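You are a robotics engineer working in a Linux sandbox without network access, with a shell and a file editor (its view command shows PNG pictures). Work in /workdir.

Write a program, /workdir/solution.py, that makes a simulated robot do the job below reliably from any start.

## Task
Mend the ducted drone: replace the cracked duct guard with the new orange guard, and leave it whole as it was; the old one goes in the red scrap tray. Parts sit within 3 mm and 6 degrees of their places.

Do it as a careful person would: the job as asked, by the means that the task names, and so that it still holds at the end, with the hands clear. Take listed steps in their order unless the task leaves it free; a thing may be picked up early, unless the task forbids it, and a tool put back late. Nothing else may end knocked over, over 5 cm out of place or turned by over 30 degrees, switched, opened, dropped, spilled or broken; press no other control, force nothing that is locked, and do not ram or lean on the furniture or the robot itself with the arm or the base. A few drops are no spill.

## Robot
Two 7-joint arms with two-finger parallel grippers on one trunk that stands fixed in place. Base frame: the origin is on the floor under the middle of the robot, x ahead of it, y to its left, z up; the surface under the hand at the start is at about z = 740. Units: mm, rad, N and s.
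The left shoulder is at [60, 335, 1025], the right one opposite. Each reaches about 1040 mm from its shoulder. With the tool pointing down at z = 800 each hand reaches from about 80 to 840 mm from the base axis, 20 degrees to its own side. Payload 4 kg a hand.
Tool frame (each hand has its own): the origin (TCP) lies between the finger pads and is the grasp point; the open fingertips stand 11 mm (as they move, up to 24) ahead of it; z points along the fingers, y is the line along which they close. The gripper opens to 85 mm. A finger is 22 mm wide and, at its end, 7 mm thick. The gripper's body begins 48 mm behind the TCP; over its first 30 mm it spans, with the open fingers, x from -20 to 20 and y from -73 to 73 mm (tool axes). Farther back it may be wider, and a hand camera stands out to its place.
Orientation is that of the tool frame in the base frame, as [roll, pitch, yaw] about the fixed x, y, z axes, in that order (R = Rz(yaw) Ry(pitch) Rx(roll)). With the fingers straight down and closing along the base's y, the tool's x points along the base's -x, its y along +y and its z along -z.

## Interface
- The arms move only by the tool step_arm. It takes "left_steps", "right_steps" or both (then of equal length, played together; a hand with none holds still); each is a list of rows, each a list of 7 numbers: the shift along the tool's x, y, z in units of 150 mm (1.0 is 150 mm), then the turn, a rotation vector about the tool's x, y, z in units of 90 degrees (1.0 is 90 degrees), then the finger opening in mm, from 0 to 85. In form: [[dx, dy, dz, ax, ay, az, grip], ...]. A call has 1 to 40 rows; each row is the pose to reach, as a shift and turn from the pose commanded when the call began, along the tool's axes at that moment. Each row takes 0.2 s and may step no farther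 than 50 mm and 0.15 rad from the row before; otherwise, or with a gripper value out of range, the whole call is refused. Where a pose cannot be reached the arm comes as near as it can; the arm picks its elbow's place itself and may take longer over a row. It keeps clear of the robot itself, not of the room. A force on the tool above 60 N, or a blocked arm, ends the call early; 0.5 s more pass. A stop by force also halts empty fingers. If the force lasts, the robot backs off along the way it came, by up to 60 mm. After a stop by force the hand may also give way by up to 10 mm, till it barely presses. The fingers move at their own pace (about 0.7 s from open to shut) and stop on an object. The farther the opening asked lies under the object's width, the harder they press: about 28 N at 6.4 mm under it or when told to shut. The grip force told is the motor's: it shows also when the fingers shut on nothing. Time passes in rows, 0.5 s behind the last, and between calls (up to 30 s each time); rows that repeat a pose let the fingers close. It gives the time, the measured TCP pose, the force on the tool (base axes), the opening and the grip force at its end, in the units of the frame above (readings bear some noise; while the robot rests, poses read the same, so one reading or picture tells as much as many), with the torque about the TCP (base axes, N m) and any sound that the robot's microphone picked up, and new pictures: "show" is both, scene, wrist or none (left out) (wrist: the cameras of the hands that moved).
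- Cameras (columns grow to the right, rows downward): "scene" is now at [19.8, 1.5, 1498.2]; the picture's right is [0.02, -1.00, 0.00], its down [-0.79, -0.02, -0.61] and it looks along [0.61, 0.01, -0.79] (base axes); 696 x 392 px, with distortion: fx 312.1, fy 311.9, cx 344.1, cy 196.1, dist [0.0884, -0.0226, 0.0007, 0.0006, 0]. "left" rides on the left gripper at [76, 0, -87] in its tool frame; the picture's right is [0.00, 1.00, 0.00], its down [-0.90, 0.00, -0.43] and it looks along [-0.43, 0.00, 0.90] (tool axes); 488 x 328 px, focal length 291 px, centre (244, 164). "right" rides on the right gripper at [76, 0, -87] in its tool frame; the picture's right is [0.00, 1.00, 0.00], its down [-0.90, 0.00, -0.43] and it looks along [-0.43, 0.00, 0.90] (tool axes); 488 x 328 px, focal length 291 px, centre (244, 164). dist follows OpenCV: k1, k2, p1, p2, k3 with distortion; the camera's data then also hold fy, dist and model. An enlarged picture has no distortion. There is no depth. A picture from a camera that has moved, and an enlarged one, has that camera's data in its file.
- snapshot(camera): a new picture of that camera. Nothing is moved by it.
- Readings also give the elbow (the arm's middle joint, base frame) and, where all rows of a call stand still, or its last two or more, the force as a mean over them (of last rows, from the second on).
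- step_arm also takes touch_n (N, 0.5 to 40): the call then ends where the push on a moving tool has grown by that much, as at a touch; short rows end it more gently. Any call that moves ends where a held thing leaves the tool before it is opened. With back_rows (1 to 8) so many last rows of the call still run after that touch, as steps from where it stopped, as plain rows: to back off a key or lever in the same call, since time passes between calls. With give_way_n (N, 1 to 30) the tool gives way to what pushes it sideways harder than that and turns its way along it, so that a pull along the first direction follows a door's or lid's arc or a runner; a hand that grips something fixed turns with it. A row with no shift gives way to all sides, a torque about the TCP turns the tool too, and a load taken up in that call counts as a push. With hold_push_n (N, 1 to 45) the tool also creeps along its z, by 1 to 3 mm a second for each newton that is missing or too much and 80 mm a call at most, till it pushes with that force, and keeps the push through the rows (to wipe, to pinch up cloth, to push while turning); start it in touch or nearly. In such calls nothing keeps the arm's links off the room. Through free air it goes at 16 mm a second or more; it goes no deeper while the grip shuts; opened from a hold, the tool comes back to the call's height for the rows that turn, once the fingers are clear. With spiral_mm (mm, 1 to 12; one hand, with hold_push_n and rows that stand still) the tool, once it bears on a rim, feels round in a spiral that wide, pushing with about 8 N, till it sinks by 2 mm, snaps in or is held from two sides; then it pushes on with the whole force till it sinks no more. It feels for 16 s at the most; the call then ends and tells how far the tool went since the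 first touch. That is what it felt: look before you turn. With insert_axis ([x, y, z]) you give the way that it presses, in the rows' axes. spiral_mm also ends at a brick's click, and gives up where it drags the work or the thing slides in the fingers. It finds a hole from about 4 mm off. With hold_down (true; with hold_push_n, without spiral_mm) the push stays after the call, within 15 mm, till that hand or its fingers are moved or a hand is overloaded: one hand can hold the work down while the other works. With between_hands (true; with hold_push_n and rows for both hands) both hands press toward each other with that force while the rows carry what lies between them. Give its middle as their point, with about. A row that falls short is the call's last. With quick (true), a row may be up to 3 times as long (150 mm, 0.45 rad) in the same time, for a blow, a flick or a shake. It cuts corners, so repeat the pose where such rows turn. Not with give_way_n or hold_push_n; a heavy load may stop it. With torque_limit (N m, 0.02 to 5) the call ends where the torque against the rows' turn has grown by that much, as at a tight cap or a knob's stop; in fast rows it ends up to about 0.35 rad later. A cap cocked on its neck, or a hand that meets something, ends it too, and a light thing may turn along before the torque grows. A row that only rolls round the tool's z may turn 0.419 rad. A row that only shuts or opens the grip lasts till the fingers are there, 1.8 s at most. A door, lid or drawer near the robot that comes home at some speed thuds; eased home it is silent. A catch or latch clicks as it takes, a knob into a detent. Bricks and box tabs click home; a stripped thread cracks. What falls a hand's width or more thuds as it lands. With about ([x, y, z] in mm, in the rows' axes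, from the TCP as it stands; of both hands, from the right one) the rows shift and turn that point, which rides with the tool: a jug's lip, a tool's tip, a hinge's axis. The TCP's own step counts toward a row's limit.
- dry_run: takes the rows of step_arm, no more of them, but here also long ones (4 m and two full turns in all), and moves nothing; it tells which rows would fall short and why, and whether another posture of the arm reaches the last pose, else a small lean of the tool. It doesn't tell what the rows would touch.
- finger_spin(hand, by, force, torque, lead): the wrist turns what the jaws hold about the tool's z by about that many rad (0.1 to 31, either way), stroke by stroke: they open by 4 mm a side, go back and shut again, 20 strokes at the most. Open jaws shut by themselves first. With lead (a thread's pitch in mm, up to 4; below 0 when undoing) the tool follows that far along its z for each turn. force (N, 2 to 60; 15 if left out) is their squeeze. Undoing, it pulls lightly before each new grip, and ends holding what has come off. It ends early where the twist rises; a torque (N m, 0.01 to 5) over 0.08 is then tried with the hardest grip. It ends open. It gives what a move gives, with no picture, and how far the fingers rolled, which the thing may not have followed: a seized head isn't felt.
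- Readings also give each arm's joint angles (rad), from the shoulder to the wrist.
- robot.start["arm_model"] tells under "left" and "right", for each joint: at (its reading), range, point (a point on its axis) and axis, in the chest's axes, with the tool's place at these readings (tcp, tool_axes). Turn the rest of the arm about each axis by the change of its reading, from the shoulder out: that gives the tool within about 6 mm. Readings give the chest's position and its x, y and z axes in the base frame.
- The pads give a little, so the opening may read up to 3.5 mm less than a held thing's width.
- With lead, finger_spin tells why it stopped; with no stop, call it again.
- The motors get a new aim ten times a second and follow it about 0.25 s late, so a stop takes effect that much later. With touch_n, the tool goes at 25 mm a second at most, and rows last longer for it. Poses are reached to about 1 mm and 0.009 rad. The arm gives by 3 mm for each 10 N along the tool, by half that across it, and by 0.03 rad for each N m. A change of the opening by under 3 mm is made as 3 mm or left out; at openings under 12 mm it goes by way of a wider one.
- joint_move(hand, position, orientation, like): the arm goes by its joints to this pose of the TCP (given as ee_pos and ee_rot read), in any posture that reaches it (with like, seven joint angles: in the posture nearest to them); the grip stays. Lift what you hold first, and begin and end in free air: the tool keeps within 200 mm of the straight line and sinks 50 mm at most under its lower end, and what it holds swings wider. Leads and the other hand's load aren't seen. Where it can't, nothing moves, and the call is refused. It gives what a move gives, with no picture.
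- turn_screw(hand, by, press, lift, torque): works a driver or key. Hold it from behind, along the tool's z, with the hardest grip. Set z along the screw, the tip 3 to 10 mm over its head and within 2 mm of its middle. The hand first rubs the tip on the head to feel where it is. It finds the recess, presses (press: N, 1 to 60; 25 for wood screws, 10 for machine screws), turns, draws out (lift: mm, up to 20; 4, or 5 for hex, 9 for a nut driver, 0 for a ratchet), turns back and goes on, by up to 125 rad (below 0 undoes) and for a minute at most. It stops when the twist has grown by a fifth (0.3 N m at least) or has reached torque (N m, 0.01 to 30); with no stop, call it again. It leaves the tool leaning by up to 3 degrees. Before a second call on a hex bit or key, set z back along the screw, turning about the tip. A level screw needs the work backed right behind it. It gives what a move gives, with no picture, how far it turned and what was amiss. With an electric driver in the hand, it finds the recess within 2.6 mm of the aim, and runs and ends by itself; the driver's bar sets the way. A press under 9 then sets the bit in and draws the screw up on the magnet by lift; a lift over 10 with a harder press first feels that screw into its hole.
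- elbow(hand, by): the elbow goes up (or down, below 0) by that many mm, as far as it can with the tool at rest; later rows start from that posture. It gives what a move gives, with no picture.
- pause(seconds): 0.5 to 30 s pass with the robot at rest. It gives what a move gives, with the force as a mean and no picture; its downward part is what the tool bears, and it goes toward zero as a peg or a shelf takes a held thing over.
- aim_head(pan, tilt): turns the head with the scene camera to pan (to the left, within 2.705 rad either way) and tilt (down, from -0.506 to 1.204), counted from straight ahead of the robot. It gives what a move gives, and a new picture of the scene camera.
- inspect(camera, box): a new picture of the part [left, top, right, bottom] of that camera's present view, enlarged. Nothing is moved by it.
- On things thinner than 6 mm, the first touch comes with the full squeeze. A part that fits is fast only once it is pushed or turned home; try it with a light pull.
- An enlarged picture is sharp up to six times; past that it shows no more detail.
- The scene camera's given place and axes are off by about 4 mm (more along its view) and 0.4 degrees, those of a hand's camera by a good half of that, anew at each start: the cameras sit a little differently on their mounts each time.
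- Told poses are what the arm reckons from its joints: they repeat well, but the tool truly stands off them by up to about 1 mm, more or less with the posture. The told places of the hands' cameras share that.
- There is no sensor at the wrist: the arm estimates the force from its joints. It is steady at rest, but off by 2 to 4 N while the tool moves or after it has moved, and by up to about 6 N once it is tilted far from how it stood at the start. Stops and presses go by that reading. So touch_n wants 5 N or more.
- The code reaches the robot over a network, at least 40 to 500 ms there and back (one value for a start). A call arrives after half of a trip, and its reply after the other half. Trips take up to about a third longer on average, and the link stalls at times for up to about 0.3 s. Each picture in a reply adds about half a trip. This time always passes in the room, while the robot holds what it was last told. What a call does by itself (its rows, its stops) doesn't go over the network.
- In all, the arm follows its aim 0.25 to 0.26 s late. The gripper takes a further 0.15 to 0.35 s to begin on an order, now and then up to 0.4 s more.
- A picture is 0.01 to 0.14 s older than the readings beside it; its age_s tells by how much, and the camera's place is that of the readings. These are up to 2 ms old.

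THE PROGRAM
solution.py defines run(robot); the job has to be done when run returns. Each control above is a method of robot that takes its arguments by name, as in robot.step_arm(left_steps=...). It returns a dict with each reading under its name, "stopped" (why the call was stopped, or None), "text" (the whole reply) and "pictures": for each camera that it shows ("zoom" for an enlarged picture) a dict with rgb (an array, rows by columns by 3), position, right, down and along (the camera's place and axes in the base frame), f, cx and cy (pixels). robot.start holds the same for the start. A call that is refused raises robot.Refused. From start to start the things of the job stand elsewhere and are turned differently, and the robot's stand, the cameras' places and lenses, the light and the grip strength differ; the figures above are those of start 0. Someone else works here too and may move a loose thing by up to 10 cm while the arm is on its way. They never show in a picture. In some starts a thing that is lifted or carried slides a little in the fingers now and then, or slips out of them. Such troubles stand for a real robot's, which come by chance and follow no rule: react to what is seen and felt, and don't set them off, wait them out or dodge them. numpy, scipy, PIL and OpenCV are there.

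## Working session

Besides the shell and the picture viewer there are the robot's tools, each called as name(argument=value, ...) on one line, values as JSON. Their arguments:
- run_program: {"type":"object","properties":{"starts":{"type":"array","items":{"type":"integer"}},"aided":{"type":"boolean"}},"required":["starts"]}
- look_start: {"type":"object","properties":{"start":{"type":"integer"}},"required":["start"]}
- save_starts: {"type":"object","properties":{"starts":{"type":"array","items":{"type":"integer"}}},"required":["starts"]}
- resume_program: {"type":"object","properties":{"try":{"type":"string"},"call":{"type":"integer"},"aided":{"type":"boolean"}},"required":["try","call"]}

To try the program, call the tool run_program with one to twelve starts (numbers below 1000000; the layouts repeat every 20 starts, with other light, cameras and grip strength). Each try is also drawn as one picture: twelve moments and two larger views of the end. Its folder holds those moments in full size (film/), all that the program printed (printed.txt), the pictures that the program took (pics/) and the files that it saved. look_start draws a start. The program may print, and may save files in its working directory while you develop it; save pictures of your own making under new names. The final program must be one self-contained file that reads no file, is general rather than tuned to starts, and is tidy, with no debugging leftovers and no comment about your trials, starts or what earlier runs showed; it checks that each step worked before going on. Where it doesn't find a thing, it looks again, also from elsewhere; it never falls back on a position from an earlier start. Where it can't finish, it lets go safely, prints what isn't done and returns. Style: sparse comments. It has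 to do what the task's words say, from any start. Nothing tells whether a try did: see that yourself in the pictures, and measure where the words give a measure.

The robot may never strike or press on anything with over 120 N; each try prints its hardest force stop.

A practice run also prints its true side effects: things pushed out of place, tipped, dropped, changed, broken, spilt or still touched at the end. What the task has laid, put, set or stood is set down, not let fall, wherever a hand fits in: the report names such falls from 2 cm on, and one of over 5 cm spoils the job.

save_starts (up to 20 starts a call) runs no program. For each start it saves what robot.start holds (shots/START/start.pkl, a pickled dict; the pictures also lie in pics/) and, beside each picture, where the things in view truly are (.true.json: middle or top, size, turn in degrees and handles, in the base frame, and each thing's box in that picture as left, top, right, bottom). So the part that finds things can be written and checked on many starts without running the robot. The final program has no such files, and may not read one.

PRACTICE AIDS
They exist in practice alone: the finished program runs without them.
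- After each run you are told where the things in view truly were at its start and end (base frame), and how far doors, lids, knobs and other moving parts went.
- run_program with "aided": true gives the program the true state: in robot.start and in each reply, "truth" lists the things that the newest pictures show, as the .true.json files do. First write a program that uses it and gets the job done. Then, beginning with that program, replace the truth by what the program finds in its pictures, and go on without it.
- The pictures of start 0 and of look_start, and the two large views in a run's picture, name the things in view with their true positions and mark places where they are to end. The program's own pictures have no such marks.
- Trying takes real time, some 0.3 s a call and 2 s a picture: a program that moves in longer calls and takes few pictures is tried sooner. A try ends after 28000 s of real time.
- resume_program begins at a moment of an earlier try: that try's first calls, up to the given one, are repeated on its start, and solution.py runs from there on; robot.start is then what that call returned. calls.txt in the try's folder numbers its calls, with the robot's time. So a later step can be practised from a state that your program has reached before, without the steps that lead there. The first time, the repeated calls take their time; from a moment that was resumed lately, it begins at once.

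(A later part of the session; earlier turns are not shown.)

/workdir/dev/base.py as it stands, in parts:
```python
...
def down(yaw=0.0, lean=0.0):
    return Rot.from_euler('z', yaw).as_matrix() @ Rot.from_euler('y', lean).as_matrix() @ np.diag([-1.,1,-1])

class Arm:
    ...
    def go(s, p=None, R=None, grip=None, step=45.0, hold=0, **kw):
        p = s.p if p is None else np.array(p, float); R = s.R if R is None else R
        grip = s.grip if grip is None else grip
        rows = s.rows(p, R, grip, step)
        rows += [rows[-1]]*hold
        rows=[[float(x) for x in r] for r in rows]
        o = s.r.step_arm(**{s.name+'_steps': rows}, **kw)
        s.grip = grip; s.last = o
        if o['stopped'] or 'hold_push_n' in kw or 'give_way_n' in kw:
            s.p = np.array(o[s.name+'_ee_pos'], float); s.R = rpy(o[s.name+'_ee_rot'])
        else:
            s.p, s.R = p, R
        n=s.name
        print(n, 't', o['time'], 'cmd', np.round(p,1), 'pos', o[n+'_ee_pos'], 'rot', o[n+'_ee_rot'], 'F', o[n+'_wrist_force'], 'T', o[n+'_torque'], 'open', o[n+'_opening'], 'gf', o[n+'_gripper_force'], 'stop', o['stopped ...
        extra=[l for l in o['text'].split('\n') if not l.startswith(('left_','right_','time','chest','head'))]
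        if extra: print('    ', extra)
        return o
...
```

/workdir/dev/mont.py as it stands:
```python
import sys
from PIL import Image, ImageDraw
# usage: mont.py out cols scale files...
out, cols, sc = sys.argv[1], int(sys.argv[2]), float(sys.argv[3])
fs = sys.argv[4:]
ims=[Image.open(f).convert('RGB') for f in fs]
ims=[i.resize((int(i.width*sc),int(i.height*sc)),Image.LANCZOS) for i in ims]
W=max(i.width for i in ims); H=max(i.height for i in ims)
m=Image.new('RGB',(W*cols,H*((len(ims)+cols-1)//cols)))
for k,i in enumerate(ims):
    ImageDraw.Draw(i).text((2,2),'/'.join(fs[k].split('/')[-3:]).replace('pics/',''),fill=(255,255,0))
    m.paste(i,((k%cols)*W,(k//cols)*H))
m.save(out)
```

run_program(starts=[0], aided=true)

```text
start 0: the program ran to its end; ended at 56 s after 36 calls; force stops 0; side effects: none; picture: runs/003_start0/film.png
truly, at the start (base frame, mm): orange guard middle [664.0, 227.0, 760.0], turned -121.0 degrees; green propeller middle [615.0, -62.0, 803.0], turned -90.0 degrees; white propeller middle [615.0, 28.0, 803.0], turned -90.0 degrees; green propeller middle [525.0, 28.0, 803.0], turned -90.0 degrees; white propeller middle [525.0, -62.0, 803.0], turned -90.0 degrees; blue camera canopy middle [570.0, -10.0, 815.0], turned -90.0 degrees; cracked duct guard middle [570.0, -10.0, 793.0], turned -90.0 degrees; red scrap tray top [575.0, -260.0, 752.0], turned -90.0 degrees; red scrap tray middle [575.0, -260.0, 759.0], turned -90.0 degrees; ducted drone middle [570.0, -10.0, 778.0], turned -90.0 degrees; beige repair board middle [605.0, -10.0, 744.0], turned -90.0 degrees
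truly, at the end (base frame, mm): orange guard middle [664.0, 227.0, 760.0], turned -121.0 degrees; green propeller middle [615.0, -62.0, 803.0], turned -90.0 degrees; white propeller middle [615.0, 28.0, 803.0], turned -90.0 degrees; green propeller middle [525.0, 28.0, 803.0], turned -90.0 degrees; white propeller middle [430.0, -62.0, 748.0], turned -89.0 degrees; blue camera canopy middle [699.0, -10.0, 762.0], turned -90.0 degrees; cracked duct guard middle [570.0, -10.0, 793.0], turned -90.0 degrees; red scrap tray top [575.0, -260.0, 752.0], turned -90.0 degrees; ducted drone middle [570.0, -10.0, 778.0], turned -90.0 degrees; beige repair board middle [605.0, -10.0, 744.0], turned -90.0 degrees; red scrap tray middle [575.0, -260.0, 759.0], turned -90.0 degrees
4] F [0.9, -1.2, -0.4] T [0.21, 0.05, -0.04] open 11.9 gf 18.8 stop None
     ["right joints allow a turn about the tool's z of: [6.283, -1.222]"]
       orange guard [664.0, 227.0, 760.0] -121.0 0
       green propeller [615.0, -62.0, 803.0] -90.0 0
       white propeller [615.0, 28.0, 803.0] -90.0 0
       green propeller [525.0, 28.0, 803.0] -90.0 0
       white propeller [525.0, -62.0, 867.0] -90.0 0
       blue camera canopy [699.0, -10.0, 762.0] -90.0 0
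       cracked duct guard [570.0, -10.0, 793.0] -90.0 0
       ducted drone [570.0, -10.0, 778.0] -90.0 0
       drone leaflet [900.0, -71.0, 873.0] -92.0 0
right t 49.0 cmd [430. -55. 890.] pos [430.8, -55.5, 890.0] rot [3.14, 0.003, 3.14] F [-0.2, -1.5, -1.1] T [0.27, -0.09, 0.0] open 11.9 gf 19.5 stop None
     ["right joints allow a turn about the tool's z of: [6.283, -1.571]"]
right t 50.3 cmd [430. -55. 790.] pos [430.6, -55.3, 789.6] rot [3.14, 0.003, 3.14] F [-0.1, -0.5, -0.2] T [0.18, 0.02, 0.0] open 11.9 gf 18.7 stop None
     ["right joints allow a turn about the tool's z of: [6.283, -1.571]"]
right t 52.1 cmd [430. -55. 760.] pos [430.3, -55.3, 772.7] rot [3.14, 0.003, 3.14] F [1.0, -0.9, 0.1] T [0.2, 0.22, 0.02] open 12.2 gf 19.1 stop stopped in row 1 (right hand): the force on the tool changed by as much as was asked; the commanded pose now lies on the row's line, as far along as the tool got
     ["right joints allow a turn about the tool's z of: [6.283, -1.571]", "stopped in row 1 (right hand): the force on the tool changed by as much as was asked; the commanded pose now lies on the row's line, as far along as the tool got"]
right t 54.1 cmd [430.3 -55.3 772.7] pos [430.3, -55.3, 772.8] rot [3.14, 0.003, 3.14] F [1.0, -0.9, 0.1] T [0.2, 0.22, 0.02] open 25.9 gf 0.1 stop None
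     ["right joints allow a turn about the tool's z of: [6.283, -1.571]"]
right t 55.4 cmd [430. -55. 850.] pos [430.1, -54.4, 850.3] rot [3.14, 0.003, 3.14] F [0.8, -1.0, -1.3] T [0.08, 0.08, -0.07] open 25.9 gf 0.1 stop None
     ["right joints allow a turn about the tool's z of: [6.283, -1.571]"]
       orange guard [664.0, 227.0, 760.0] -121.0 0
       green propeller [615.0, -62.0, 803.0] -90.0 0
       white propeller [615.0, 28.0, 803.0] -90.0 0
       green propeller [525.0, 28.0, 803.0] -90.0 0
       white propeller [430.0, -62.0, 748.0] -89.0 9
       blue camera canopy [699.0, -10.0, 762.0] -90.0 0
       cracked duct guard [570.0, -10.0, 793.0] -90.0 0
       ducted drone [570.0, -10.0, 778.0] -90.0 0
```

```bash
cd /workdir; grep -v "joints allow a turn about the tool's z of: \[[-0-9., ]*\]\"\]" runs/003_start0/printed.txt | cut -c1-260 | head -60; P=runs/003_start0/pics; ls $P/*.png | wc -l; python3 dev/mont.py /tmp/b.png 4 1.0 $(ls $P/*.png | grep -v -e scene -e 000_)
```

```text
left t 1.4 cmd [ 430.  300. 1040.] pos [429.5, 299.9, 1039.8] rot [-3.138, 0.001, -3.141] F [-0.2, 1.9, -3.5] T [0.01, -0.13, 0.24] open 85.3 gf 0.1 stop None
right t 4.3 cmd [570. -10. 900.] pos [571.2, -11.4, 901.3] rot [3.14, 0.003, 3.14] F [1.3, -1.2, -0.1] T [0.17, 0.15, 0.02] open 50.4 gf 0.1 stop None
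right t 5.8 cmd [570. -10. 832.] pos [570.5, -10.6, 832.6] rot [3.14, 0.002, 3.141] F [-0.5, -1.8, 0.0] T [0.29, -0.04, -0.03] open 50.4 gf 0.0 stop None
right t 8.2 cmd [570. -10. 832.] pos [570.6, -9.9, 832.8] rot [3.138, 0.003, -3.142] F [0.1, 0.7, -0.2] T [0.34, -0.11, -0.09] open 29.9 gf 23.8 stop None
right t 9.6 cmd [570. -10. 834.] pos [570.7, -9.9, 832.8] rot [3.138, 0.002, -3.142] F [0.8, 1.1, -3.7] T [0.36, -0.14, -0.08] open 29.9 gf 23.9 stop None
right t 10.9 cmd [570. -10. 836.] pos [570.6, -9.9, 832.8] rot [3.138, 0.002, -3.142] F [1.6, 1.8, -6.8] T [0.38, -0.19, -0.07] open 29.9 gf 24.5 stop None
right t 12.4 cmd [570. -10. 838.] pos [570.5, -10.7, 838.6] rot [3.14, 0.002, -3.142] F [-0.2, -1.8, 0.2] T [0.36, -0.13, 0.07] open 29.9 gf 24.5 stop None
     ["right joints allow a turn about the tool's z of: [6.109, -1.047]", 'heard: pop']
right t 14.4 cmd [570. -10. 840.] pos [570.2, -9.8, 839.5] rot [3.142, 0.002, 3.141] F [-0.6, -1.9, -0.1] T [0.37, -0.23, 0.05] open 29.9 gf 24.3 stop None
right t 15.8 cmd [570. -10. 842.] pos [570.2, -10.1, 841.8] rot [3.14, 0.002, 3.141] F [-0.4, -1.3, -0.4] T [0.24, -0.2, -0.03] open 29.9 gf 23.8 stop None
right t 17.0 cmd [570. -10. 844.] pos [570.1, -10.0, 843.7] rot [3.142, 0.002, 3.141] F [-0.1, -1.4, -0.1] T [0.27, -0.18, -0.04] open 29.9 gf 24.6 stop None
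right t 18.5 cmd [570. -10. 890.] pos [570.1, -9.8, 890.6] rot [3.14, 0.002, 3.141] F [0.1, -0.8, -0.8] T [0.18, -0.17, -0.1] open 29.9 gf 23.9 stop None
       orange guard [664.0, 227.0, 760.0] -121.0 0
       green propeller [615.0, -62.0, 803.0] -90.0 0
       white propeller [615.0, 28.0, 803.0] -90.0 0
       green propeller [525.0, 28.0, 803.0] -90.0 0
       white propeller [525.0, -62.0, 803.0] -90.0 0
       blue camera canopy [570.0, -10.0, 873.0] -90.0 0
       cracked duct guard [570.0, -10.0, 793.0] -90.0 0
       ducted drone [570.0, -10.0, 778.0] -90.0 0
       drone leaflet [900.0, -71.0, 873.0] -92.0 0
right t 21.2 cmd [700. -10. 890.] pos [699.8, -10.5, 891.2] rot [3.14, 0.005, 3.14] F [1.2, -0.2, 0.7] T [0.02, 0.1, 0.02] open 29.9 gf 24.1 stop None
right t 22.6 cmd [700. -10. 790.] pos [701.1, -10.4, 791.1] rot [3.14, 0.005, 3.14] F [-0.1, 0.7, 0.6] T [-0.05, -0.04, -0.03] open 29.9 gf 24.0 stop None
right t 24.3 cmd [700. -10. 775.] pos [699.8, -10.1, 779.6] rot [3.142, 0.002, -3.141] F [-0.4, 0.2, 0.7] T [0.05, 0.04, 0.1] open 29.9 gf 24.2 stop stopped in row 1 (right hand): the force on the tool changed by as much as was asked; the commanded pose now li
     ["right joints allow a turn about the tool's z of: [5.76, -0.524]", "stopped in row 1 (right hand): the force on the tool changed by as much as was asked; the commanded pose now lies on the row's line, as far along as the tool got"]
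right t 26.3 cmd [699.8 -10.1 779.6] pos [699.8, -10.1, 779.6] rot [3.142, 0.002, -3.141] F [-0.4, 0.4, 0.3] T [0.03, 0.01, 0.11] open 50.0 gf 0.0 stop None
right t 27.8 cmd [700. -10. 900.] pos [698.8, -10.2, 899.7] rot [3.14, 0.01, 3.142] F [0.4, -0.7, -0.5] T [0.2, 0.02, 0.08] open 50.0 gf 0.2 stop None
       orange guard [664.0, 227.0, 760.0] -121.0 0
       green propeller [615.0, -62.0, 803.0] -90.0 0
       white propeller [615.0, 28.0, 803.0] -90.0 0
       green propeller [525.0, 28.0, 803.0] -90.0 0
       white propeller [525.0, -62.0, 803.0] -90.0 0
       blue camera canopy [699.0, -10.0, 762.0] -90.0 0
       cracked duct guard [570.0, -10.0, 793.0] -90.0 0
       ducted drone [570.0, -10.0, 778.0] -90.0 0
       drone leaflet [900.0, -71.0, 873.0] -92.0 0
right t 31.0 cmd [525. -55. 900.] pos [525.7, -54.5, 899.9] rot [3.14, 0.003, 3.14] F [0.3, -1.6, -1.3] T [0.3, -0.08, -0.03] open 25.9 gf 0.0 stop None
right t 32.8 cmd [525. -55. 845.] pos [525.7, -55.5, 845.4] rot [3.14, 0.003, 3.14] F [1.1, -1.4, -1.1] T [0.26, 0.03, -0.08] open 25.9 gf 0.1 stop None
right t 34.6 cmd [525. -55. 827.] pos [525.9, -55.0, 826.4] rot [3.14, 0.003, 3.14] F [2.0, -0.6, -1.0] T [0.12, 0.18, 0.01] open 25.9 gf 0.1 stop None
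right t 37.0 cmd [525. -55. 827.] pos [525.9, -55.0, 826.6] rot [3.14, 0.003, 3.14] F [2.2, -0.3, -1.0] T [0.17, 0.19, 0.01] open 11.9 gf 19.5 stop None
right t 38.6 cmd [525. -55. 829.] pos [525.6, -55.0, 828.9] rot [3.14, 0.003, 3.14] F [2.0, -0.1, -1.3] T [-0.02, 0.2, -0.09] open 11.9 gf 18.5 stop None
     ["right joints allow a turn about the tool's z of: [6.283, -1.222]", 'heard: pop']
right t 39.9 cmd [525. -55. 831.] pos [525.8, -54.9, 830.8] rot [3.14, 0.003, 3.14] F [1.3, -0.2, -1.4] T [-0.01, 0.11, -0.13] open 11.9 gf 19.7 stop None
right t 41.2 cmd [525. -55. 833.] pos [525.6, -55.1, 833.0] rot [3.14, 0.003, 3.14] F [1.3, -0.2, -1.3] T [-0.04, 0.1, -0.14] open 11.9 gf 19.0 stop None
right t 42.5 cmd [525. -55. 835.] pos [525.6, -55.1, 835.1] rot [3.14, 0.003, 3.14] F [1.0, -0.2, -1.4] T [-0.06, 0.08, -0.14] open 11.9 gf 19.2 stop None
right t 43.8 cmd [525. -55. 837.] pos [525.7, -55.0, 837.0] rot [3.14, 0.003, 3.14] F [0.9, 0.3, -0.8] T [-0.08, 0.05, -0.16] open 11.9 gf 19.2 stop None
right t 45.1 cmd [525. -55. 839.] pos [525.6, -55.2, 839.1] rot [3.14, 0.003, 3.14] F [0.8, 0.3, -1.1] T [-0.05, 0.09, -0.1] open 11.9 gf 19.1 stop None
right t 46.6 cmd [525. -55. 890.] pos [525.8, -55.3, 890.3] rot [3.14, 0.003, 3.14] F [0.9, -1.2, -0.4] T [0.21, 0.05, -0.04] open 11.9 gf 18.8 stop None
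       orange guard [664.0, 227.0, 760.0] -121.0 0
       green propeller [615.0, -62.0, 803.0] -90.0 0
       white propeller [615.0, 28.0, 803.0] -90.0 0
       green propeller [525.0, 28.0, 803.0] -90.0 0
       white propeller [525.0, -62.0, 867.0] -90.0 0
       blue camera canopy [699.0, -10.0, 762.0] -90.0 0
       cracked duct guard [570.0, -10.0, 793.0] -90.0 0
       ducted drone [570.0, -10.0, 778.0] -90.0 0
       drone leaflet [900.0, -71.0, 873.0] -92.0 0
right t 49.0 cmd [430. -55. 890.] pos [430.8, -55.5, 890.0] rot [3.14, 0.003, 3.14] F [-0.2, -1.5, -1.1] T [0.27, -0.09, 0.0] open 11.9 gf 19.5 stop None
right t 50.3 cmd [430. -55. 790.] pos [430.6, -55.3, 789.6] rot [3.14, 0.003, 3.14] F [-0.1, -0.5, -0.2] T [0.18, 0.02, 0.0] open 11.9 gf 18.7 stop None
right t 52.1 cmd [430. -55. 760.] pos [430.3, -55.3, 772.7] rot [3.14, 0.003, 3.14] F [1.0, -0.9, 0.1] T [0.2, 0.22, 0.02] open 12.2 gf 19.1 stop stopped in row 1 (right hand): the force on the tool changed by as much as was asked; the commanded pose now lies 
22
```

View /tmp/b.png

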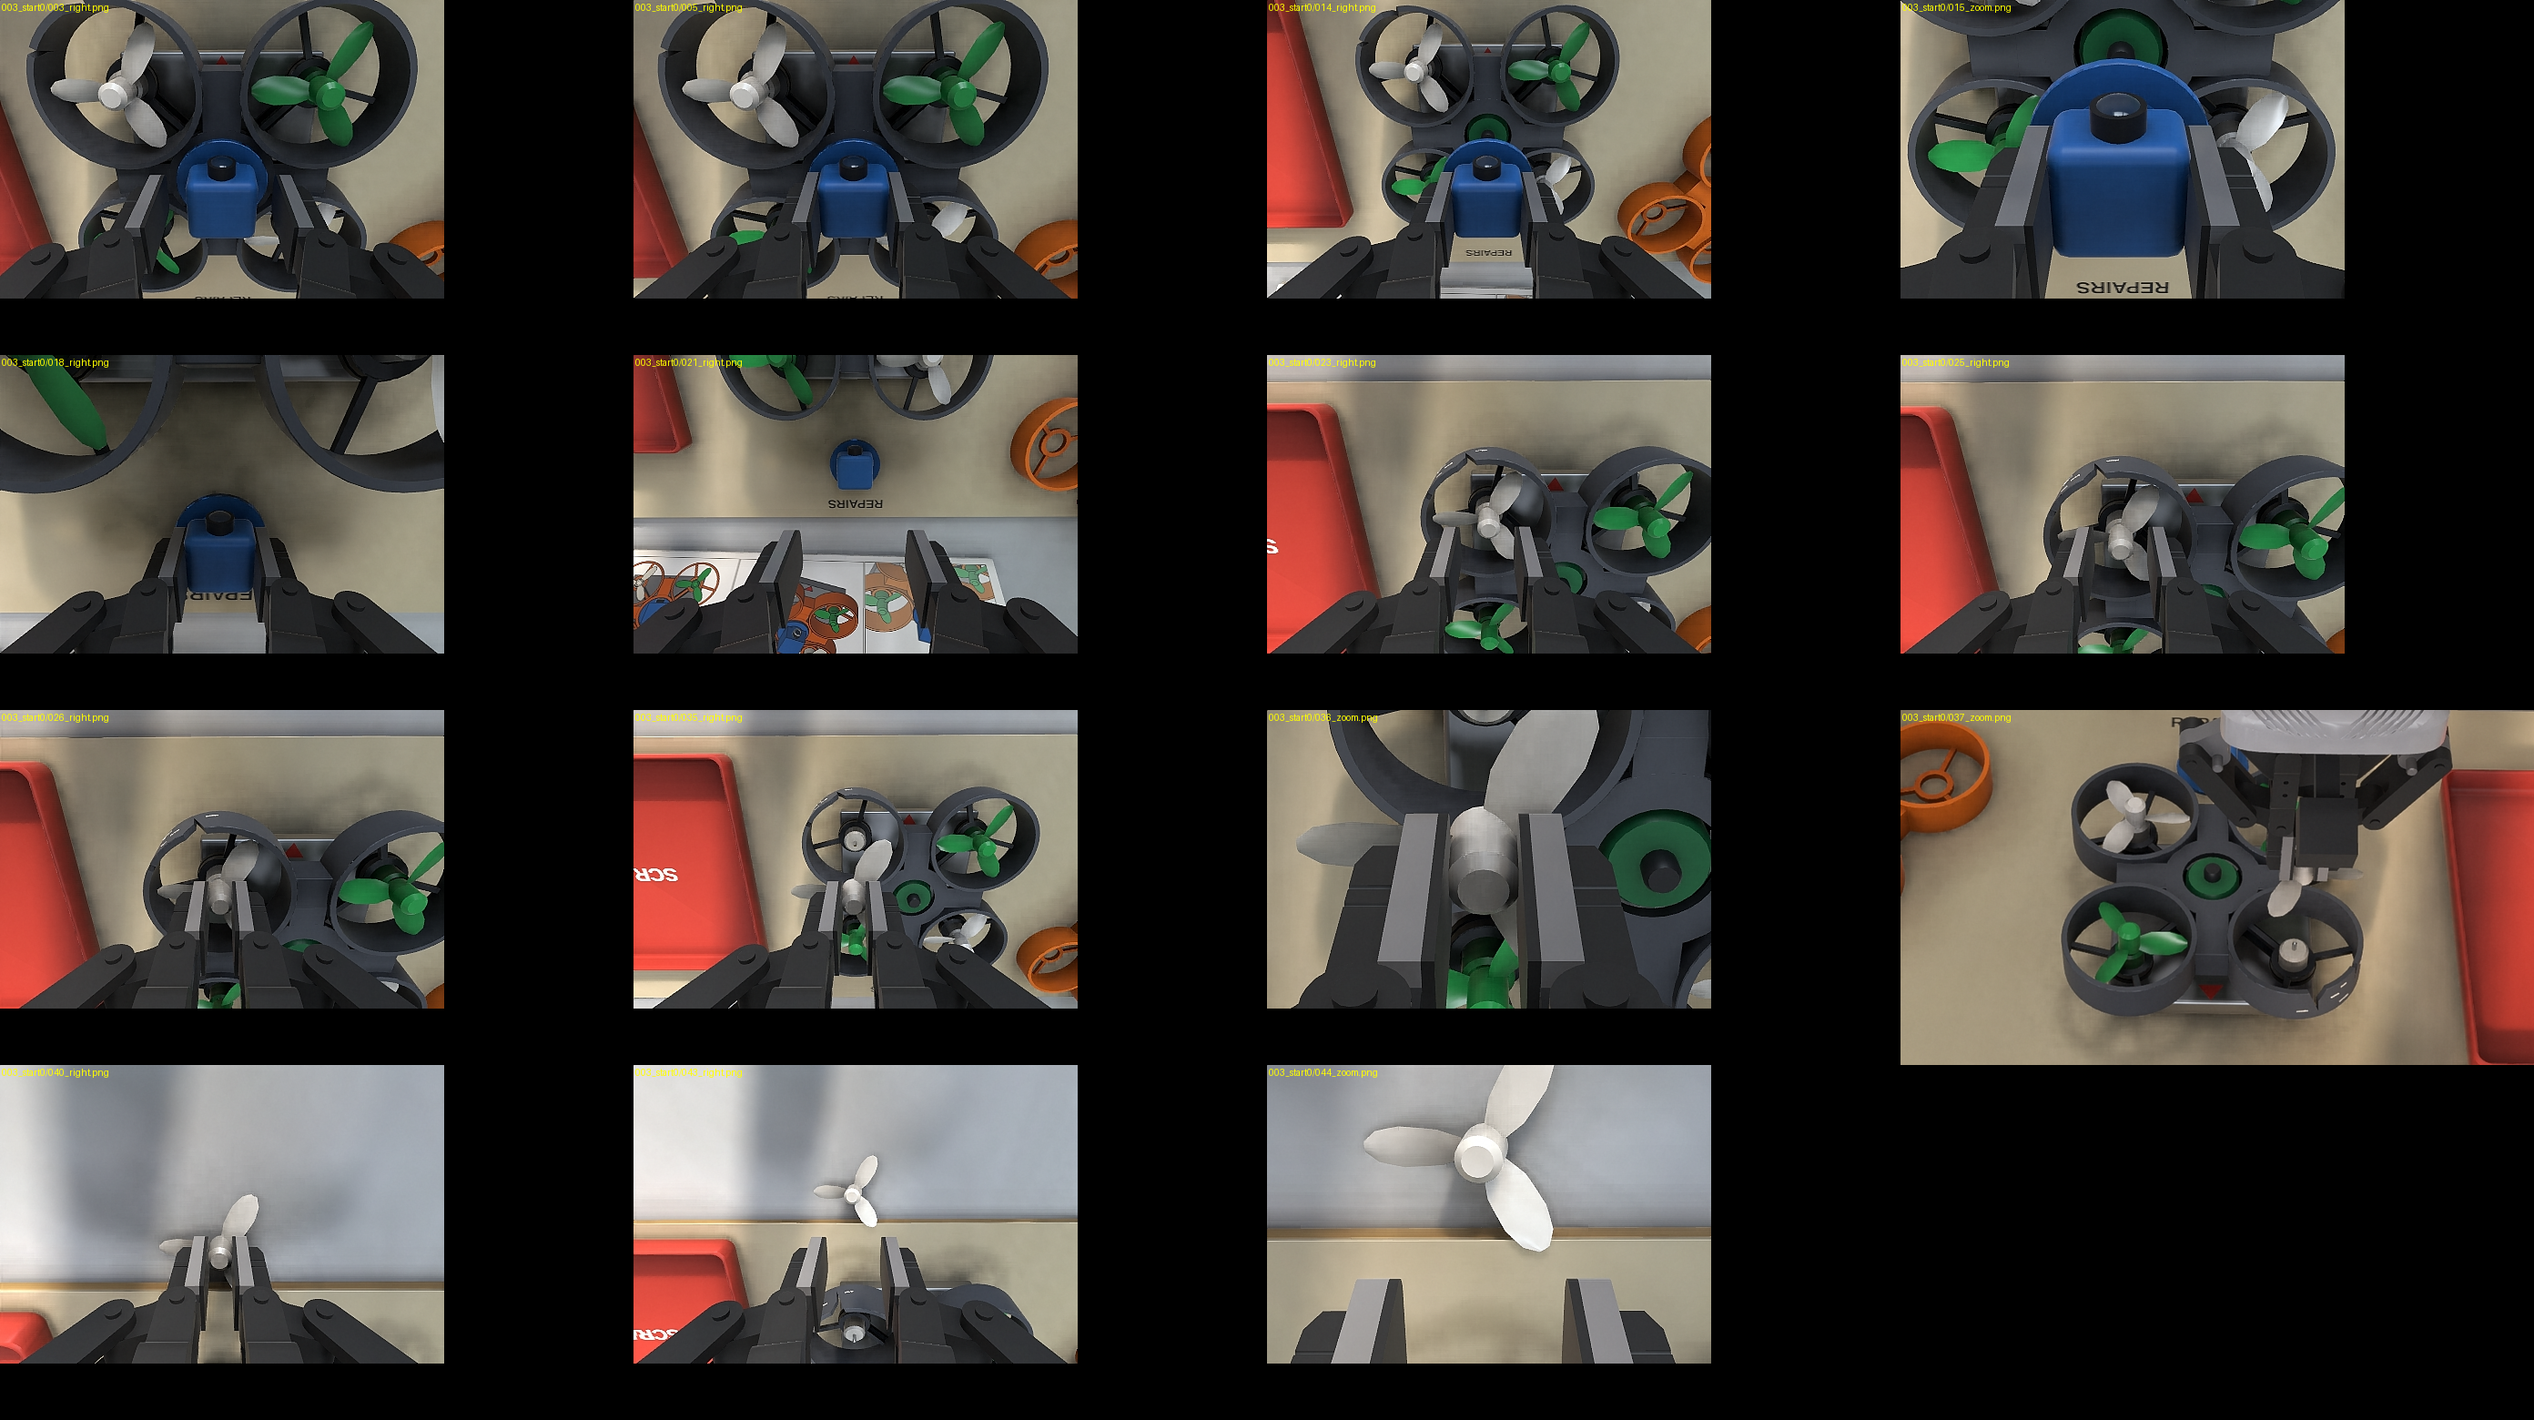

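```bash
cd /workdir; python3 - <<'EOF'
s=open('dev/base.py').read()
s=s.replace("""'stop', o['stopped'])""","""'stop', (o['stopped'] or '')[:70])""")
s=s.replace("""if not l.startswith(('left_','right_','time','chest','head'))]""","""if not l.startswith(('left_','right_','time','chest','head','left joints','right joints','stopped in'))]""")
s+='''
def tr(o, only=None):
    for t in o.get('truth',[]) or []:
        if 'tray' in t['name'] or 'board' in t['name'] or 'leaflet' in t['name']: continue
        if only and only not in t['name']: continue
        print('      ',t['name'],t.get('centre'),t.get('yaw'),t.get('tilt'),t.get('foot_top_z'))
def proj(p,X):
    d=np.asarray(X,float)-p['position']
    z=d@p['along']; return np.stack([p['cx']+p['f']*(d@p['right'])/z, p['cy']+p['f']*(d@p['down'])/z],-1)
def zoom(robot, arm, X, k):
    R=arm.R; pos=arm.p+R@np.array([76,0,-87.])
    p=dict(position=pos,right=R@np.array([0,1.,0]),down=R@np.array([-.902,0,-.431]),along=R@np.array([-.431,0,.902]),f=291.3,cx=244,cy=164)
    u,v=proj(p,X); w,h=244/k,164/k
    u=np.clip(u,w,488-w); v=np.clip(v,h,328-h)
    return robot.inspect(camera=arm.name, box=[int(u-w),int(v-h),int(u+w),int(v+h)])
'''
open('dev/base.py','w').write(s)
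EOF
cat dev/base.py > solution.py; cat >> solution.py <<'EOF'
def run(robot):
    st = robot.start
    L, R = Arm(robot,'left',st), Arm(robot,'right',st)
    R.grip=26
    R.go([430,-55,900])
    R.go([400,-55,830], down(0,-0.8),grip=85)
    R.go([395,-55,790], down(0,-0.9))
    o=zoom(robot,R,[430,-55,748],3); tr(o,'white')
    R.go([430,-55,900],down(0))
    R.go([430,-90,830], down(1.57,-0.8))
    R.go([430,-90,790], down(1.57,-0.9))
    o=zoom(robot,R,[430,-55,748],3); tr(o,'white')
    R.go([430,-55,900],down(0))
    # green near-left
    R.go([525,35,900], grip=26)
    R.go([525,35,845])
    R.go([525,35,827], step=5)
    R.go(grip=4, hold=4)
    o=R.go([525,35,900], step=15, show='wrist'); tr(o,'green')
    R.go([500,140,900])
    R.go([500,140,790])
    R.go([500,140,780.5], step=3)
    o=zoom(robot,R,[500,140,756],3); tr(o,'green')
    R.go(grip=18, hold=3)
    o=zoom(robot,R,[500,140,756],3); tr(o,'green')
    R.go(grip=30, hold=3)
    R.go([500,140,850])
    o=zoom(robot,R,[500,140,756],3); tr(o,'green')
    robot.pause(seconds=10)
    o=zoom(robot,R,[500,140,756],3); tr(o,'green')
    R.go([470,140,830], down(0,-0.8),grip=85)
    R.go([465,140,798], down(0,-0.9))
    o=zoom(robot,R,[500,140,756],3); tr(o,'green')
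    R.go([500,100,900], down(0))
    R.go([560,-10,900])
    o=zoom(robot,R,[525,35,795],4)
    o=zoom(robot,R,[570,-10,800],4)
    R.go([490,35,850], down(0,-0.3))
    o=zoom(robot,R,[525,35,795],4)
    o=zoom(robot,R,[570,-10,800],4)
EOF
```

```text
(no output)
```

resume_program(try="runs/003_start0", call=35, aided=true)

```text
start 0: the program ran to its end; ended at 115 s after 35 calls; force stops 0; side effects: none; picture: runs/004_start0/film.png
truly, at the start (base frame, mm): orange guard middle [664.0, 227.0, 760.0], turned -121.0 degrees; green propeller middle [615.0, -62.0, 803.0], turned -90.0 degrees; white propeller middle [615.0, 28.0, 803.0], turned -90.0 degrees; green propeller middle [525.0, 28.0, 803.0], turned -90.0 degrees; white propeller middle [525.0, -62.0, 803.0], turned -90.0 degrees; blue camera canopy middle [570.0, -10.0, 815.0], turned -90.0 degrees; cracked duct guard middle [570.0, -10.0, 793.0], turned -90.0 degrees; red scrap tray top [575.0, -260.0, 752.0], turned -90.0 degrees; red scrap tray middle [575.0, -260.0, 759.0], turned -90.0 degrees; ducted drone middle [570.0, -10.0, 778.0], turned -90.0 degrees; beige repair board middle [605.0, -10.0, 744.0], turned -90.0 degrees
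truly, at the end (base frame, mm): orange guard middle [664.0, 227.0, 760.0], turned -121.0 degrees; green propeller middle [615.0, -62.0, 803.0], turned -90.0 degrees; white propeller middle [615.0, 28.0, 803.0], turned -90.0 degrees; green propeller middle [501.0, 132.0, 756.0], turned -90.0 degrees; white propeller middle [430.0, -62.0, 748.0], turned -89.0 degrees; blue camera canopy middle [699.0, -10.0, 762.0], turned -90.0 degrees; cracked duct guard middle [570.0, -10.0, 793.0], turned -90.0 degrees; red scrap tray top [575.0, -260.0, 752.0], turned -90.0 degrees; ducted drone middle [570.0, -10.0, 778.0], turned -90.0 degrees; beige repair board middle [605.0, -10.0, 744.0], turned -90.0 degrees; red scrap tray middle [575.0, -260.0, 759.0], turned -90.0 degrees; drone leaflet middle [900.0, -71.0, 873.0], turned -92.0 degrees
.03, -0.01] open 11.9 gf 19.7 stop 
     ['stops so far: 2']
right t 83.7 cmd [500. 140. 790.] pos [501.3, 138.7, 790.6] rot [3.142, 0.002, 3.138] F [-0.5, -0.9, 0.5] T [0.07, -0.15, 0.03] open 11.9 gf 20.1 stop 
     ['stops so far: 2']
right t 85.2 cmd [500.  140.  780.5] pos [501.1, 138.7, 781.4] rot [3.142, 0.002, 3.138] F [-0.3, -0.6, 0.1] T [0.16, -0.07, 0.03] open 11.9 gf 19.3 stop 
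     ['stops so far: 2']
       green propeller [615.0, -62.0, 803.0] -90.0 0 [795.0, 811.0]
       green propeller [501.0, 132.0, 756.0] -90.0 1 [747.0, 764.0]
right t 87.5 cmd [500.  140.  780.5] pos [501.0, 138.8, 781.2] rot [3.142, 0.0, 3.138] F [-0.2, -0.6, 0.2] T [0.14, -0.05, 0.04] open 17.6 gf 0.1 stop 
     ['stops so far: 2']
       green propeller [615.0, -62.0, 803.0] -90.0 0 [795.0, 811.0]
       green propeller [501.0, 132.0, 756.0] -90.0 0 [748.0, 764.0]
right t 89.7 cmd [500.  140.  780.5] pos [501.0, 138.8, 781.2] rot [3.142, 0.0, 3.138] F [-0.1, -0.6, 0.2] T [0.14, -0.05, 0.04] open 29.5 gf 0.0 stop 
     ['stops so far: 2']
right t 90.9 cmd [500. 140. 850.] pos [501.2, 138.3, 851.0] rot [3.142, 0.0, 3.138] F [0.3, -0.5, -0.5] T [0.13, 0.1, 0.02] open 29.5 gf 0.0 stop 
     ['stops so far: 2']
       green propeller [615.0, -62.0, 803.0] -90.0 0 [795.0, 811.0]
       green propeller [501.0, 132.0, 756.0] -90.0 0 [748.0, 764.0]
       green propeller [615.0, -62.0, 803.0] -90.0 0 [795.0, 811.0]
       green propeller [501.0, 132.0, 756.0] -90.0 0 [748.0, 764.0]
right t 104.9 cmd [470. 140. 830.] pos [471.4, 138.4, 830.8] rot [3.136, 0.803, 3.135] F [1.9, -0.4, 1.0] T [0.01, 0.29, 0.05] open 85.3 gf 0.0 stop 
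     ['stops so far: 2']
right t 106.6 cmd [465. 140. 798.] pos [466.9, 137.8, 797.9] rot [3.136, 0.903, 3.131] F [3.3, -0.9, 0.1] T [-0.05, 0.29, 0.24] open 85.3 gf 0.0 stop 
     ['stops so far: 2']
       green propeller [615.0, -62.0, 803.0] -90.0 0 [795.0, 811.0]
       green propeller [501.0, 132.0, 756.0] -90.0 0 [748.0, 764.0]
right t 109.8 cmd [500. 100. 900.] pos [501.2, 98.7, 901.0] rot [3.138, 0.003, 3.138] F [0.7, 0.1, -0.4] T [-0.07, 0.0, 0.03] open 85.3 gf 0.2 stop 
     ['stops so far: 2']
right t 111.9 cmd [560. -10. 900.] pos [560.6, -11.7, 900.8] rot [3.138, 0.003, 3.138] F [1.1, -1.0, -0.6] T [0.22, -0.03, 0.03] open 85.3 gf 0.1 stop 
     ['stops so far: 2']
right t 114.6 cmd [490.  35. 850.] pos [491.4, 33.2, 850.0] rot [-3.141, 0.3, 3.138] F [1.8, -1.4, -1.7] T [0.29, 0.22, 0.02] open 85.3 gf 0.1 stop 
     ['stops so far: 2']
```

```bash
cd /workdir; grep -v "stops so far" runs/004_start0/printed.txt | cut -c1-260 | head -20; P=runs/004_start0/pics; python3 dev/mont.py /tmp/b.png 4 1.0 $(ls $P/*.png | grep -v -e scene -e 000_)
```

```text
right t 57.4 cmd [430. -55. 900.] pos [429.9, -55.1, 899.1] rot [3.14, 0.003, 3.14] F [1.5, -1.1, -0.9] T [0.11, 0.16, 0.01] open 25.9 gf 0.0 stop 
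right t 60.1 cmd [400. -55. 830.] pos [400.0, -55.0, 829.5] rot [3.14, 0.798, 3.138] F [1.8, -0.1, 0.9] T [0.0, 0.23, 0.02] open 85.3 gf 0.0 stop 
right t 61.1 cmd [395. -55. 790.] pos [395.1, -54.7, 790.2] rot [3.138, 0.897, -3.14] F [2.7, 0.4, 0.1] T [-0.07, 0.39, 0.09] open 85.3 gf 0.1 stop 
       white propeller [615.0, 28.0, 803.0] -90.0 0 [795.0, 811.0]
       white propeller [430.0, -62.0, 748.0] -89.0 9 [734.0, 762.0]
right t 64.4 cmd [430. -55. 900.] pos [430.5, -55.1, 899.8] rot [3.137, 0.0, 3.14] F [2.3, -0.1, -2.0] T [0.02, 0.38, -0.02] open 85.3 gf 0.0 stop 
right t 67.7 cmd [430. -90. 830.] pos [425.2, -82.3, 837.8] rot [3.044, 0.696, -1.815] F [0.5, 0.7, 0.4] T [-0.05, 0.09, 0.04] open 85.3 gf 0.1 stop stopped in row 12 (right hand): the arm was blocked; the commanded pos
right t 68.7 cmd [430. -90. 790.] pos [424.6, -81.2, 837.9] rot [3.053, 0.693, -1.798] F [1.6, 0.7, 0.3] T [0.06, 0.1, 0.01] open 85.3 gf 0.1 stop stopped in row 1 (right hand): the arm was blocked (upper arm on somet
       white propeller [615.0, 28.0, 803.0] -90.0 0 [795.0, 811.0]
       white propeller [430.0, -62.0, 748.0] -89.0 9 [734.0, 762.0]
right t 71.9 cmd [430. -55. 900.] pos [430.4, -56.7, 899.8] rot [-3.14, -0.002, 3.136] F [1.4, -0.5, -0.1] T [0.12, 0.25, -0.12] open 85.3 gf 0.0 stop 
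right t 73.7 cmd [525.  35. 900.] pos [526.4, 32.7, 899.8] rot [3.141, 0.002, 3.138] F [-0.8, -0.8, 0.0] T [0.14, -0.25, 0.03] open 25.9 gf 0.1 stop 
right t 75.5 cmd [525.  35. 845.] pos [525.7, 33.3, 846.0] rot [3.141, 0.002, 3.138] F [1.2, 0.6, -1.1] T [-0.1, 0.01, -0.01] open 25.9 gf 0.1 stop 
right t 77.0 cmd [525.  35. 827.] pos [526.0, 32.8, 827.5] rot [-3.14, 0.0, 3.138] F [0.6, 0.0, -1.5] T [-0.02, 0.09, -0.08] open 25.9 gf 0.1 stop 
right t 79.1 cmd [525.  35. 827.] pos [525.6, 34.9, 828.1] rot [3.138, 0.002, 3.14] F [1.7, 2.8, -1.8] T [0.12, 0.1, -0.08] open 11.9 gf 19.4 stop 
right t 81.0 cmd [525.  35. 900.] pos [526.0, 33.5, 901.4] rot [3.141, 0.002, 3.138] F [-0.4, -0.2, -1.7] T [0.01, -0.13, -0.05] open 11.9 gf 20.2 stop 
       green propeller [615.0, -62.0, 803.0] -90.0 0 [795.0, 811.0]
       green propeller [525.0, 27.0, 876.0] -90.0 1 [868.0, 885.0]
right t 82.4 cmd [500. 140. 900.] pos [501.1, 138.0, 900.3] rot [-3.138, 0.002, 3.138] F [0.0, -1.3, -0.4] T [0.24, -0.03, -0.01] open 11.9 gf 19.7 stop 
right t 83.7 cmd [500. 140. 790.] pos [501.3, 138.7, 790.6] rot [3.142, 0.002, 3.138] F [-0.5, -0.9, 0.5] T [0.07, -0.15, 0.03] open 11.9 gf 20.1 stop 
```

View /tmp/b.png

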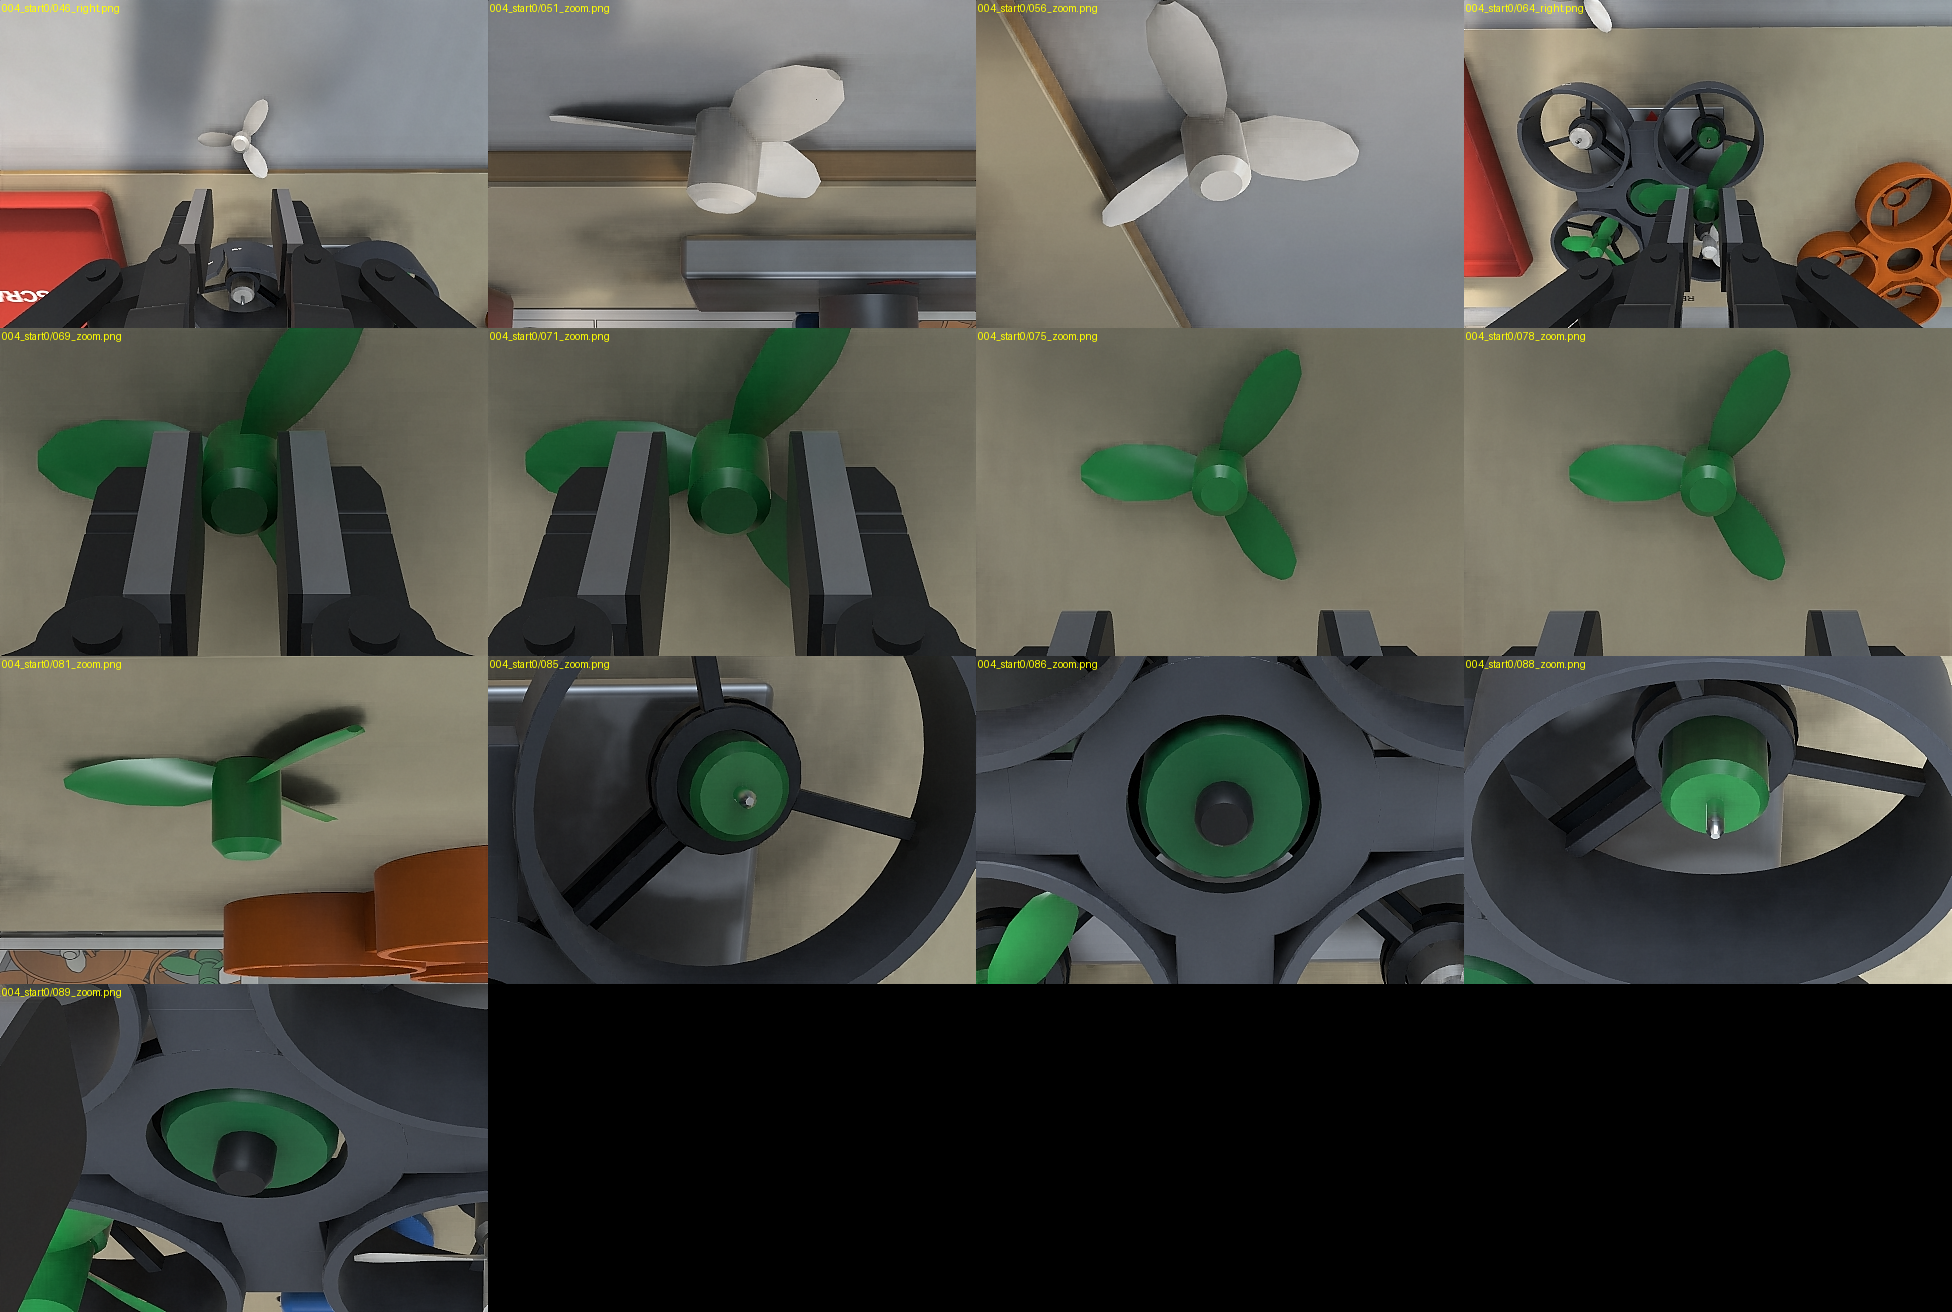

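```bash
cd /workdir; cat > dev/base.py <<'EOF'
import numpy as np, cv2, pickle
from scipy.spatial.transform import Rotation as Rot

def rpy(r): return Rot.from_euler('xyz', r).as_matrix()
def down(yaw=0.0, lean=0.0):
    return Rot.from_euler('z', yaw).as_matrix() @ Rot.from_euler('y', -lean).as_matrix() @ np.diag([-1.,1,-1])

class Arm:
    def __init__(s, robot, name, st):
        s.r, s.name = robot, name
        s.grip = min(85.0, st[name+'_opening']); s.take(st)
    def take(s, o):
        n=s.name; s.last=o
        s.p = np.array(o[n+'_ee_pos'], float); s.R = rpy(o[n+'_ee_rot'])
    def rows(s, p, R, grip, step=45.0, turn=0.14):
        d = s.R.T @ (np.array(p, float)-s.p); rv = Rot.from_matrix(s.R.T @ R).as_rotvec()
        n = max(1, int(np.ceil(max(np.linalg.norm(d)/step, np.linalg.norm(rv)/turn))))
        return [list(d*k/n/150)+list(rv*k/n/(np.pi/2))+[grip] for k in range(1, n+1)]
    def go(s, p=None, R=None, grip=None, step=45.0, hold=0, **kw):
        p = s.p if p is None else np.array(p, float); R = s.R if R is None else R
        grip = s.grip if grip is None else grip
        rows = s.rows(p, R, grip, step)
        rows += [rows[-1]]*hold
        rows=[[float(x) for x in r] for r in rows]
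        o = s.r.step_arm(**{s.name+'_steps': rows}, **kw)
        s.grip = grip; s.take(o)
        n=s.name
        er=np.degrees(Rot.from_matrix(s.R@R.T).as_rotvec())
        print(n[0], o['time'], np.round(p,1), 'err', np.round(s.p-p,1), np.round(er,1), 'F', o[n+'_wrist_force'], 'op', o[n+'_opening'], o[n+'_gripper_force'], (o['stopped'] or '')[:90])
        extra=[l for l in o['text'].split('\n') if not l.startswith(('left_','right_','time','chest','head ','head,','left joints','right joints','stopped in','stops so'))]
        if extra: print('    ', extra)
        return o
    def fine(s,p,R,tol=0.3,n=3,**kw):
        for k in range(n):
            o=s.go(p,R,**kw)
            if np.linalg.norm(s.p-p)<tol: break
        return o
def tr(o, only=None):
    for t in o.get('truth',[]) or []:
        if 'tray' in t['name'] or 'board' in t['name'] or 'leaflet' in t['name']: continue
        if only and only not in t['name']: continue
        print('      ',t['name'],t.get('centre'),t.get('yaw'),t.get('tilt'),t.get('foot_top_z'))
def proj(p,X):
    d=np.asarray(X,float)-p['position']
    z=d@p['along']; return np.stack([p['cx']+p['f']*(d@p['right'])/z, p['cy']+p['f']*(d@p['down'])/z],-1)
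def zoom(robot, arm, X, k):
    R=arm.R; pos=arm.p+R@np.array([76,0,-87.])
    p=dict(position=pos,right=R@np.array([0,1.,0]),down=R@np.array([-.902,0,-.431]),along=R@np.array([-.431,0,.902]),f=291.3,cx=244,cy=164)
    u,v=proj(p,X); w,h=244/k,164/k
    u=np.clip(u,w,488-w); v=np.clip(v,h,328-h)
    return robot.inspect(camera=arm.name, box=[int(u-w),int(v-h),int(u+w),int(v+h)])
EOF
cat dev/base.py > solution.py; cat >> solution.py <<'EOF'
def run(robot):
    st = robot.start
    L, R = Arm(robot,'left',st), Arm(robot,'right',st)
    L.go([430,330,1000])
    D=down()
    def move(A,src,dst,zs,zd,op,cl):
        A.go([*src,880],D,grip=op)
        A.fine([*src,zs+15],D)
        A.go([*src,zs],D,step=6)
        A.go(grip=cl,hold=3)
        A.go(A.p+[0,0,15],step=4)
        A.go([*src,865],D)
        A.go([*dst,865],D)
        A.go([*dst,zd+10],D)
        A.go([*dst,zd],D,step=4)
        A.go(grip=op,hold=2)
        A.go([*dst,880],D)
    move(R,(570,-10),(400,-170),832,771.5,50,20)
    move(R,(525,-55),(400,-90),827,772.5,26,4)
    move(R,(615,-55),(400,-15),827,772.5,26,4)
    move(R,(525,35),(400,60),827,772.5,26,4)
    move(R,(615,35),(320,-15),827,772.5,26,4)
    o=R.go([400,-50,950],D,show='both'); tr(o)
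    G=down(np.pi/4)
    R.go([570,-10,880],G,grip=80,show='wrist')
    R.fine([570,-10,835],G,show='wrist')
    R.go([570,-10,810],G,step=5,touch_n=8,show='wrist')
    R.go(grip=50,hold=3,show='wrist')
    for k in range(5): R.go(R.p+[0,0,3],hold=2)
    o=R.go([570,-10,860],G,step=10,show='both'); tr(o,'crack')
    R.go([575,-260,860],G)
    R.go([575,-260,795],G)
    R.go([575,-260,775],G,touch_n=6)
    R.go(grip=80,hold=3)
    o=R.go([575,-260,900],G,show='both'); tr(o,'crack')
    R.go([520,-300,950],D)
    o=L.go([570,-10,900],D,show='both')
    zoom(robot,L,[570,-10,790],1.5)
    L.go([480,-10,850],down(0,0.6),show='wrist')
    zoom(robot,L,[570,-10,790],2)
    L.go([570,100,900],D)
    G2=down(np.radians(-121+90-45+90))
    G2=down(np.radians(-76))
    L.go([664,227,850],G2,grip=80,show='wrist')
    L.fine([664,227,802],G2)
    L.go([664,227,777],G2,step=5,touch_n=8,show='wrist')
    L.go(grip=50,hold=3,show='wrist')
    o=L.go([664,227,860],G2,step=15,show='wrist'); tr(o,'orange')
    G=down(-np.pi/4)
    o=L.go([570,-10,860],G)
    o=L.fine([570,-10,842],G)
    o=L.go(show='both'); tr(o,'orange')
    o=L.go([570,-10,805],G,step=5,touch_n=6,show='both'); tr(o,'orange')
    o=L.go(hold=8,hold_push_n=20,show='both'); tr(o,'orange')
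    L.go(grip=80,hold=3)
    o=L.go([570,-10,900],G,show='both'); tr(o)
    L.go([430,330,1000],D)
EOF
```

```text
(no output)
```

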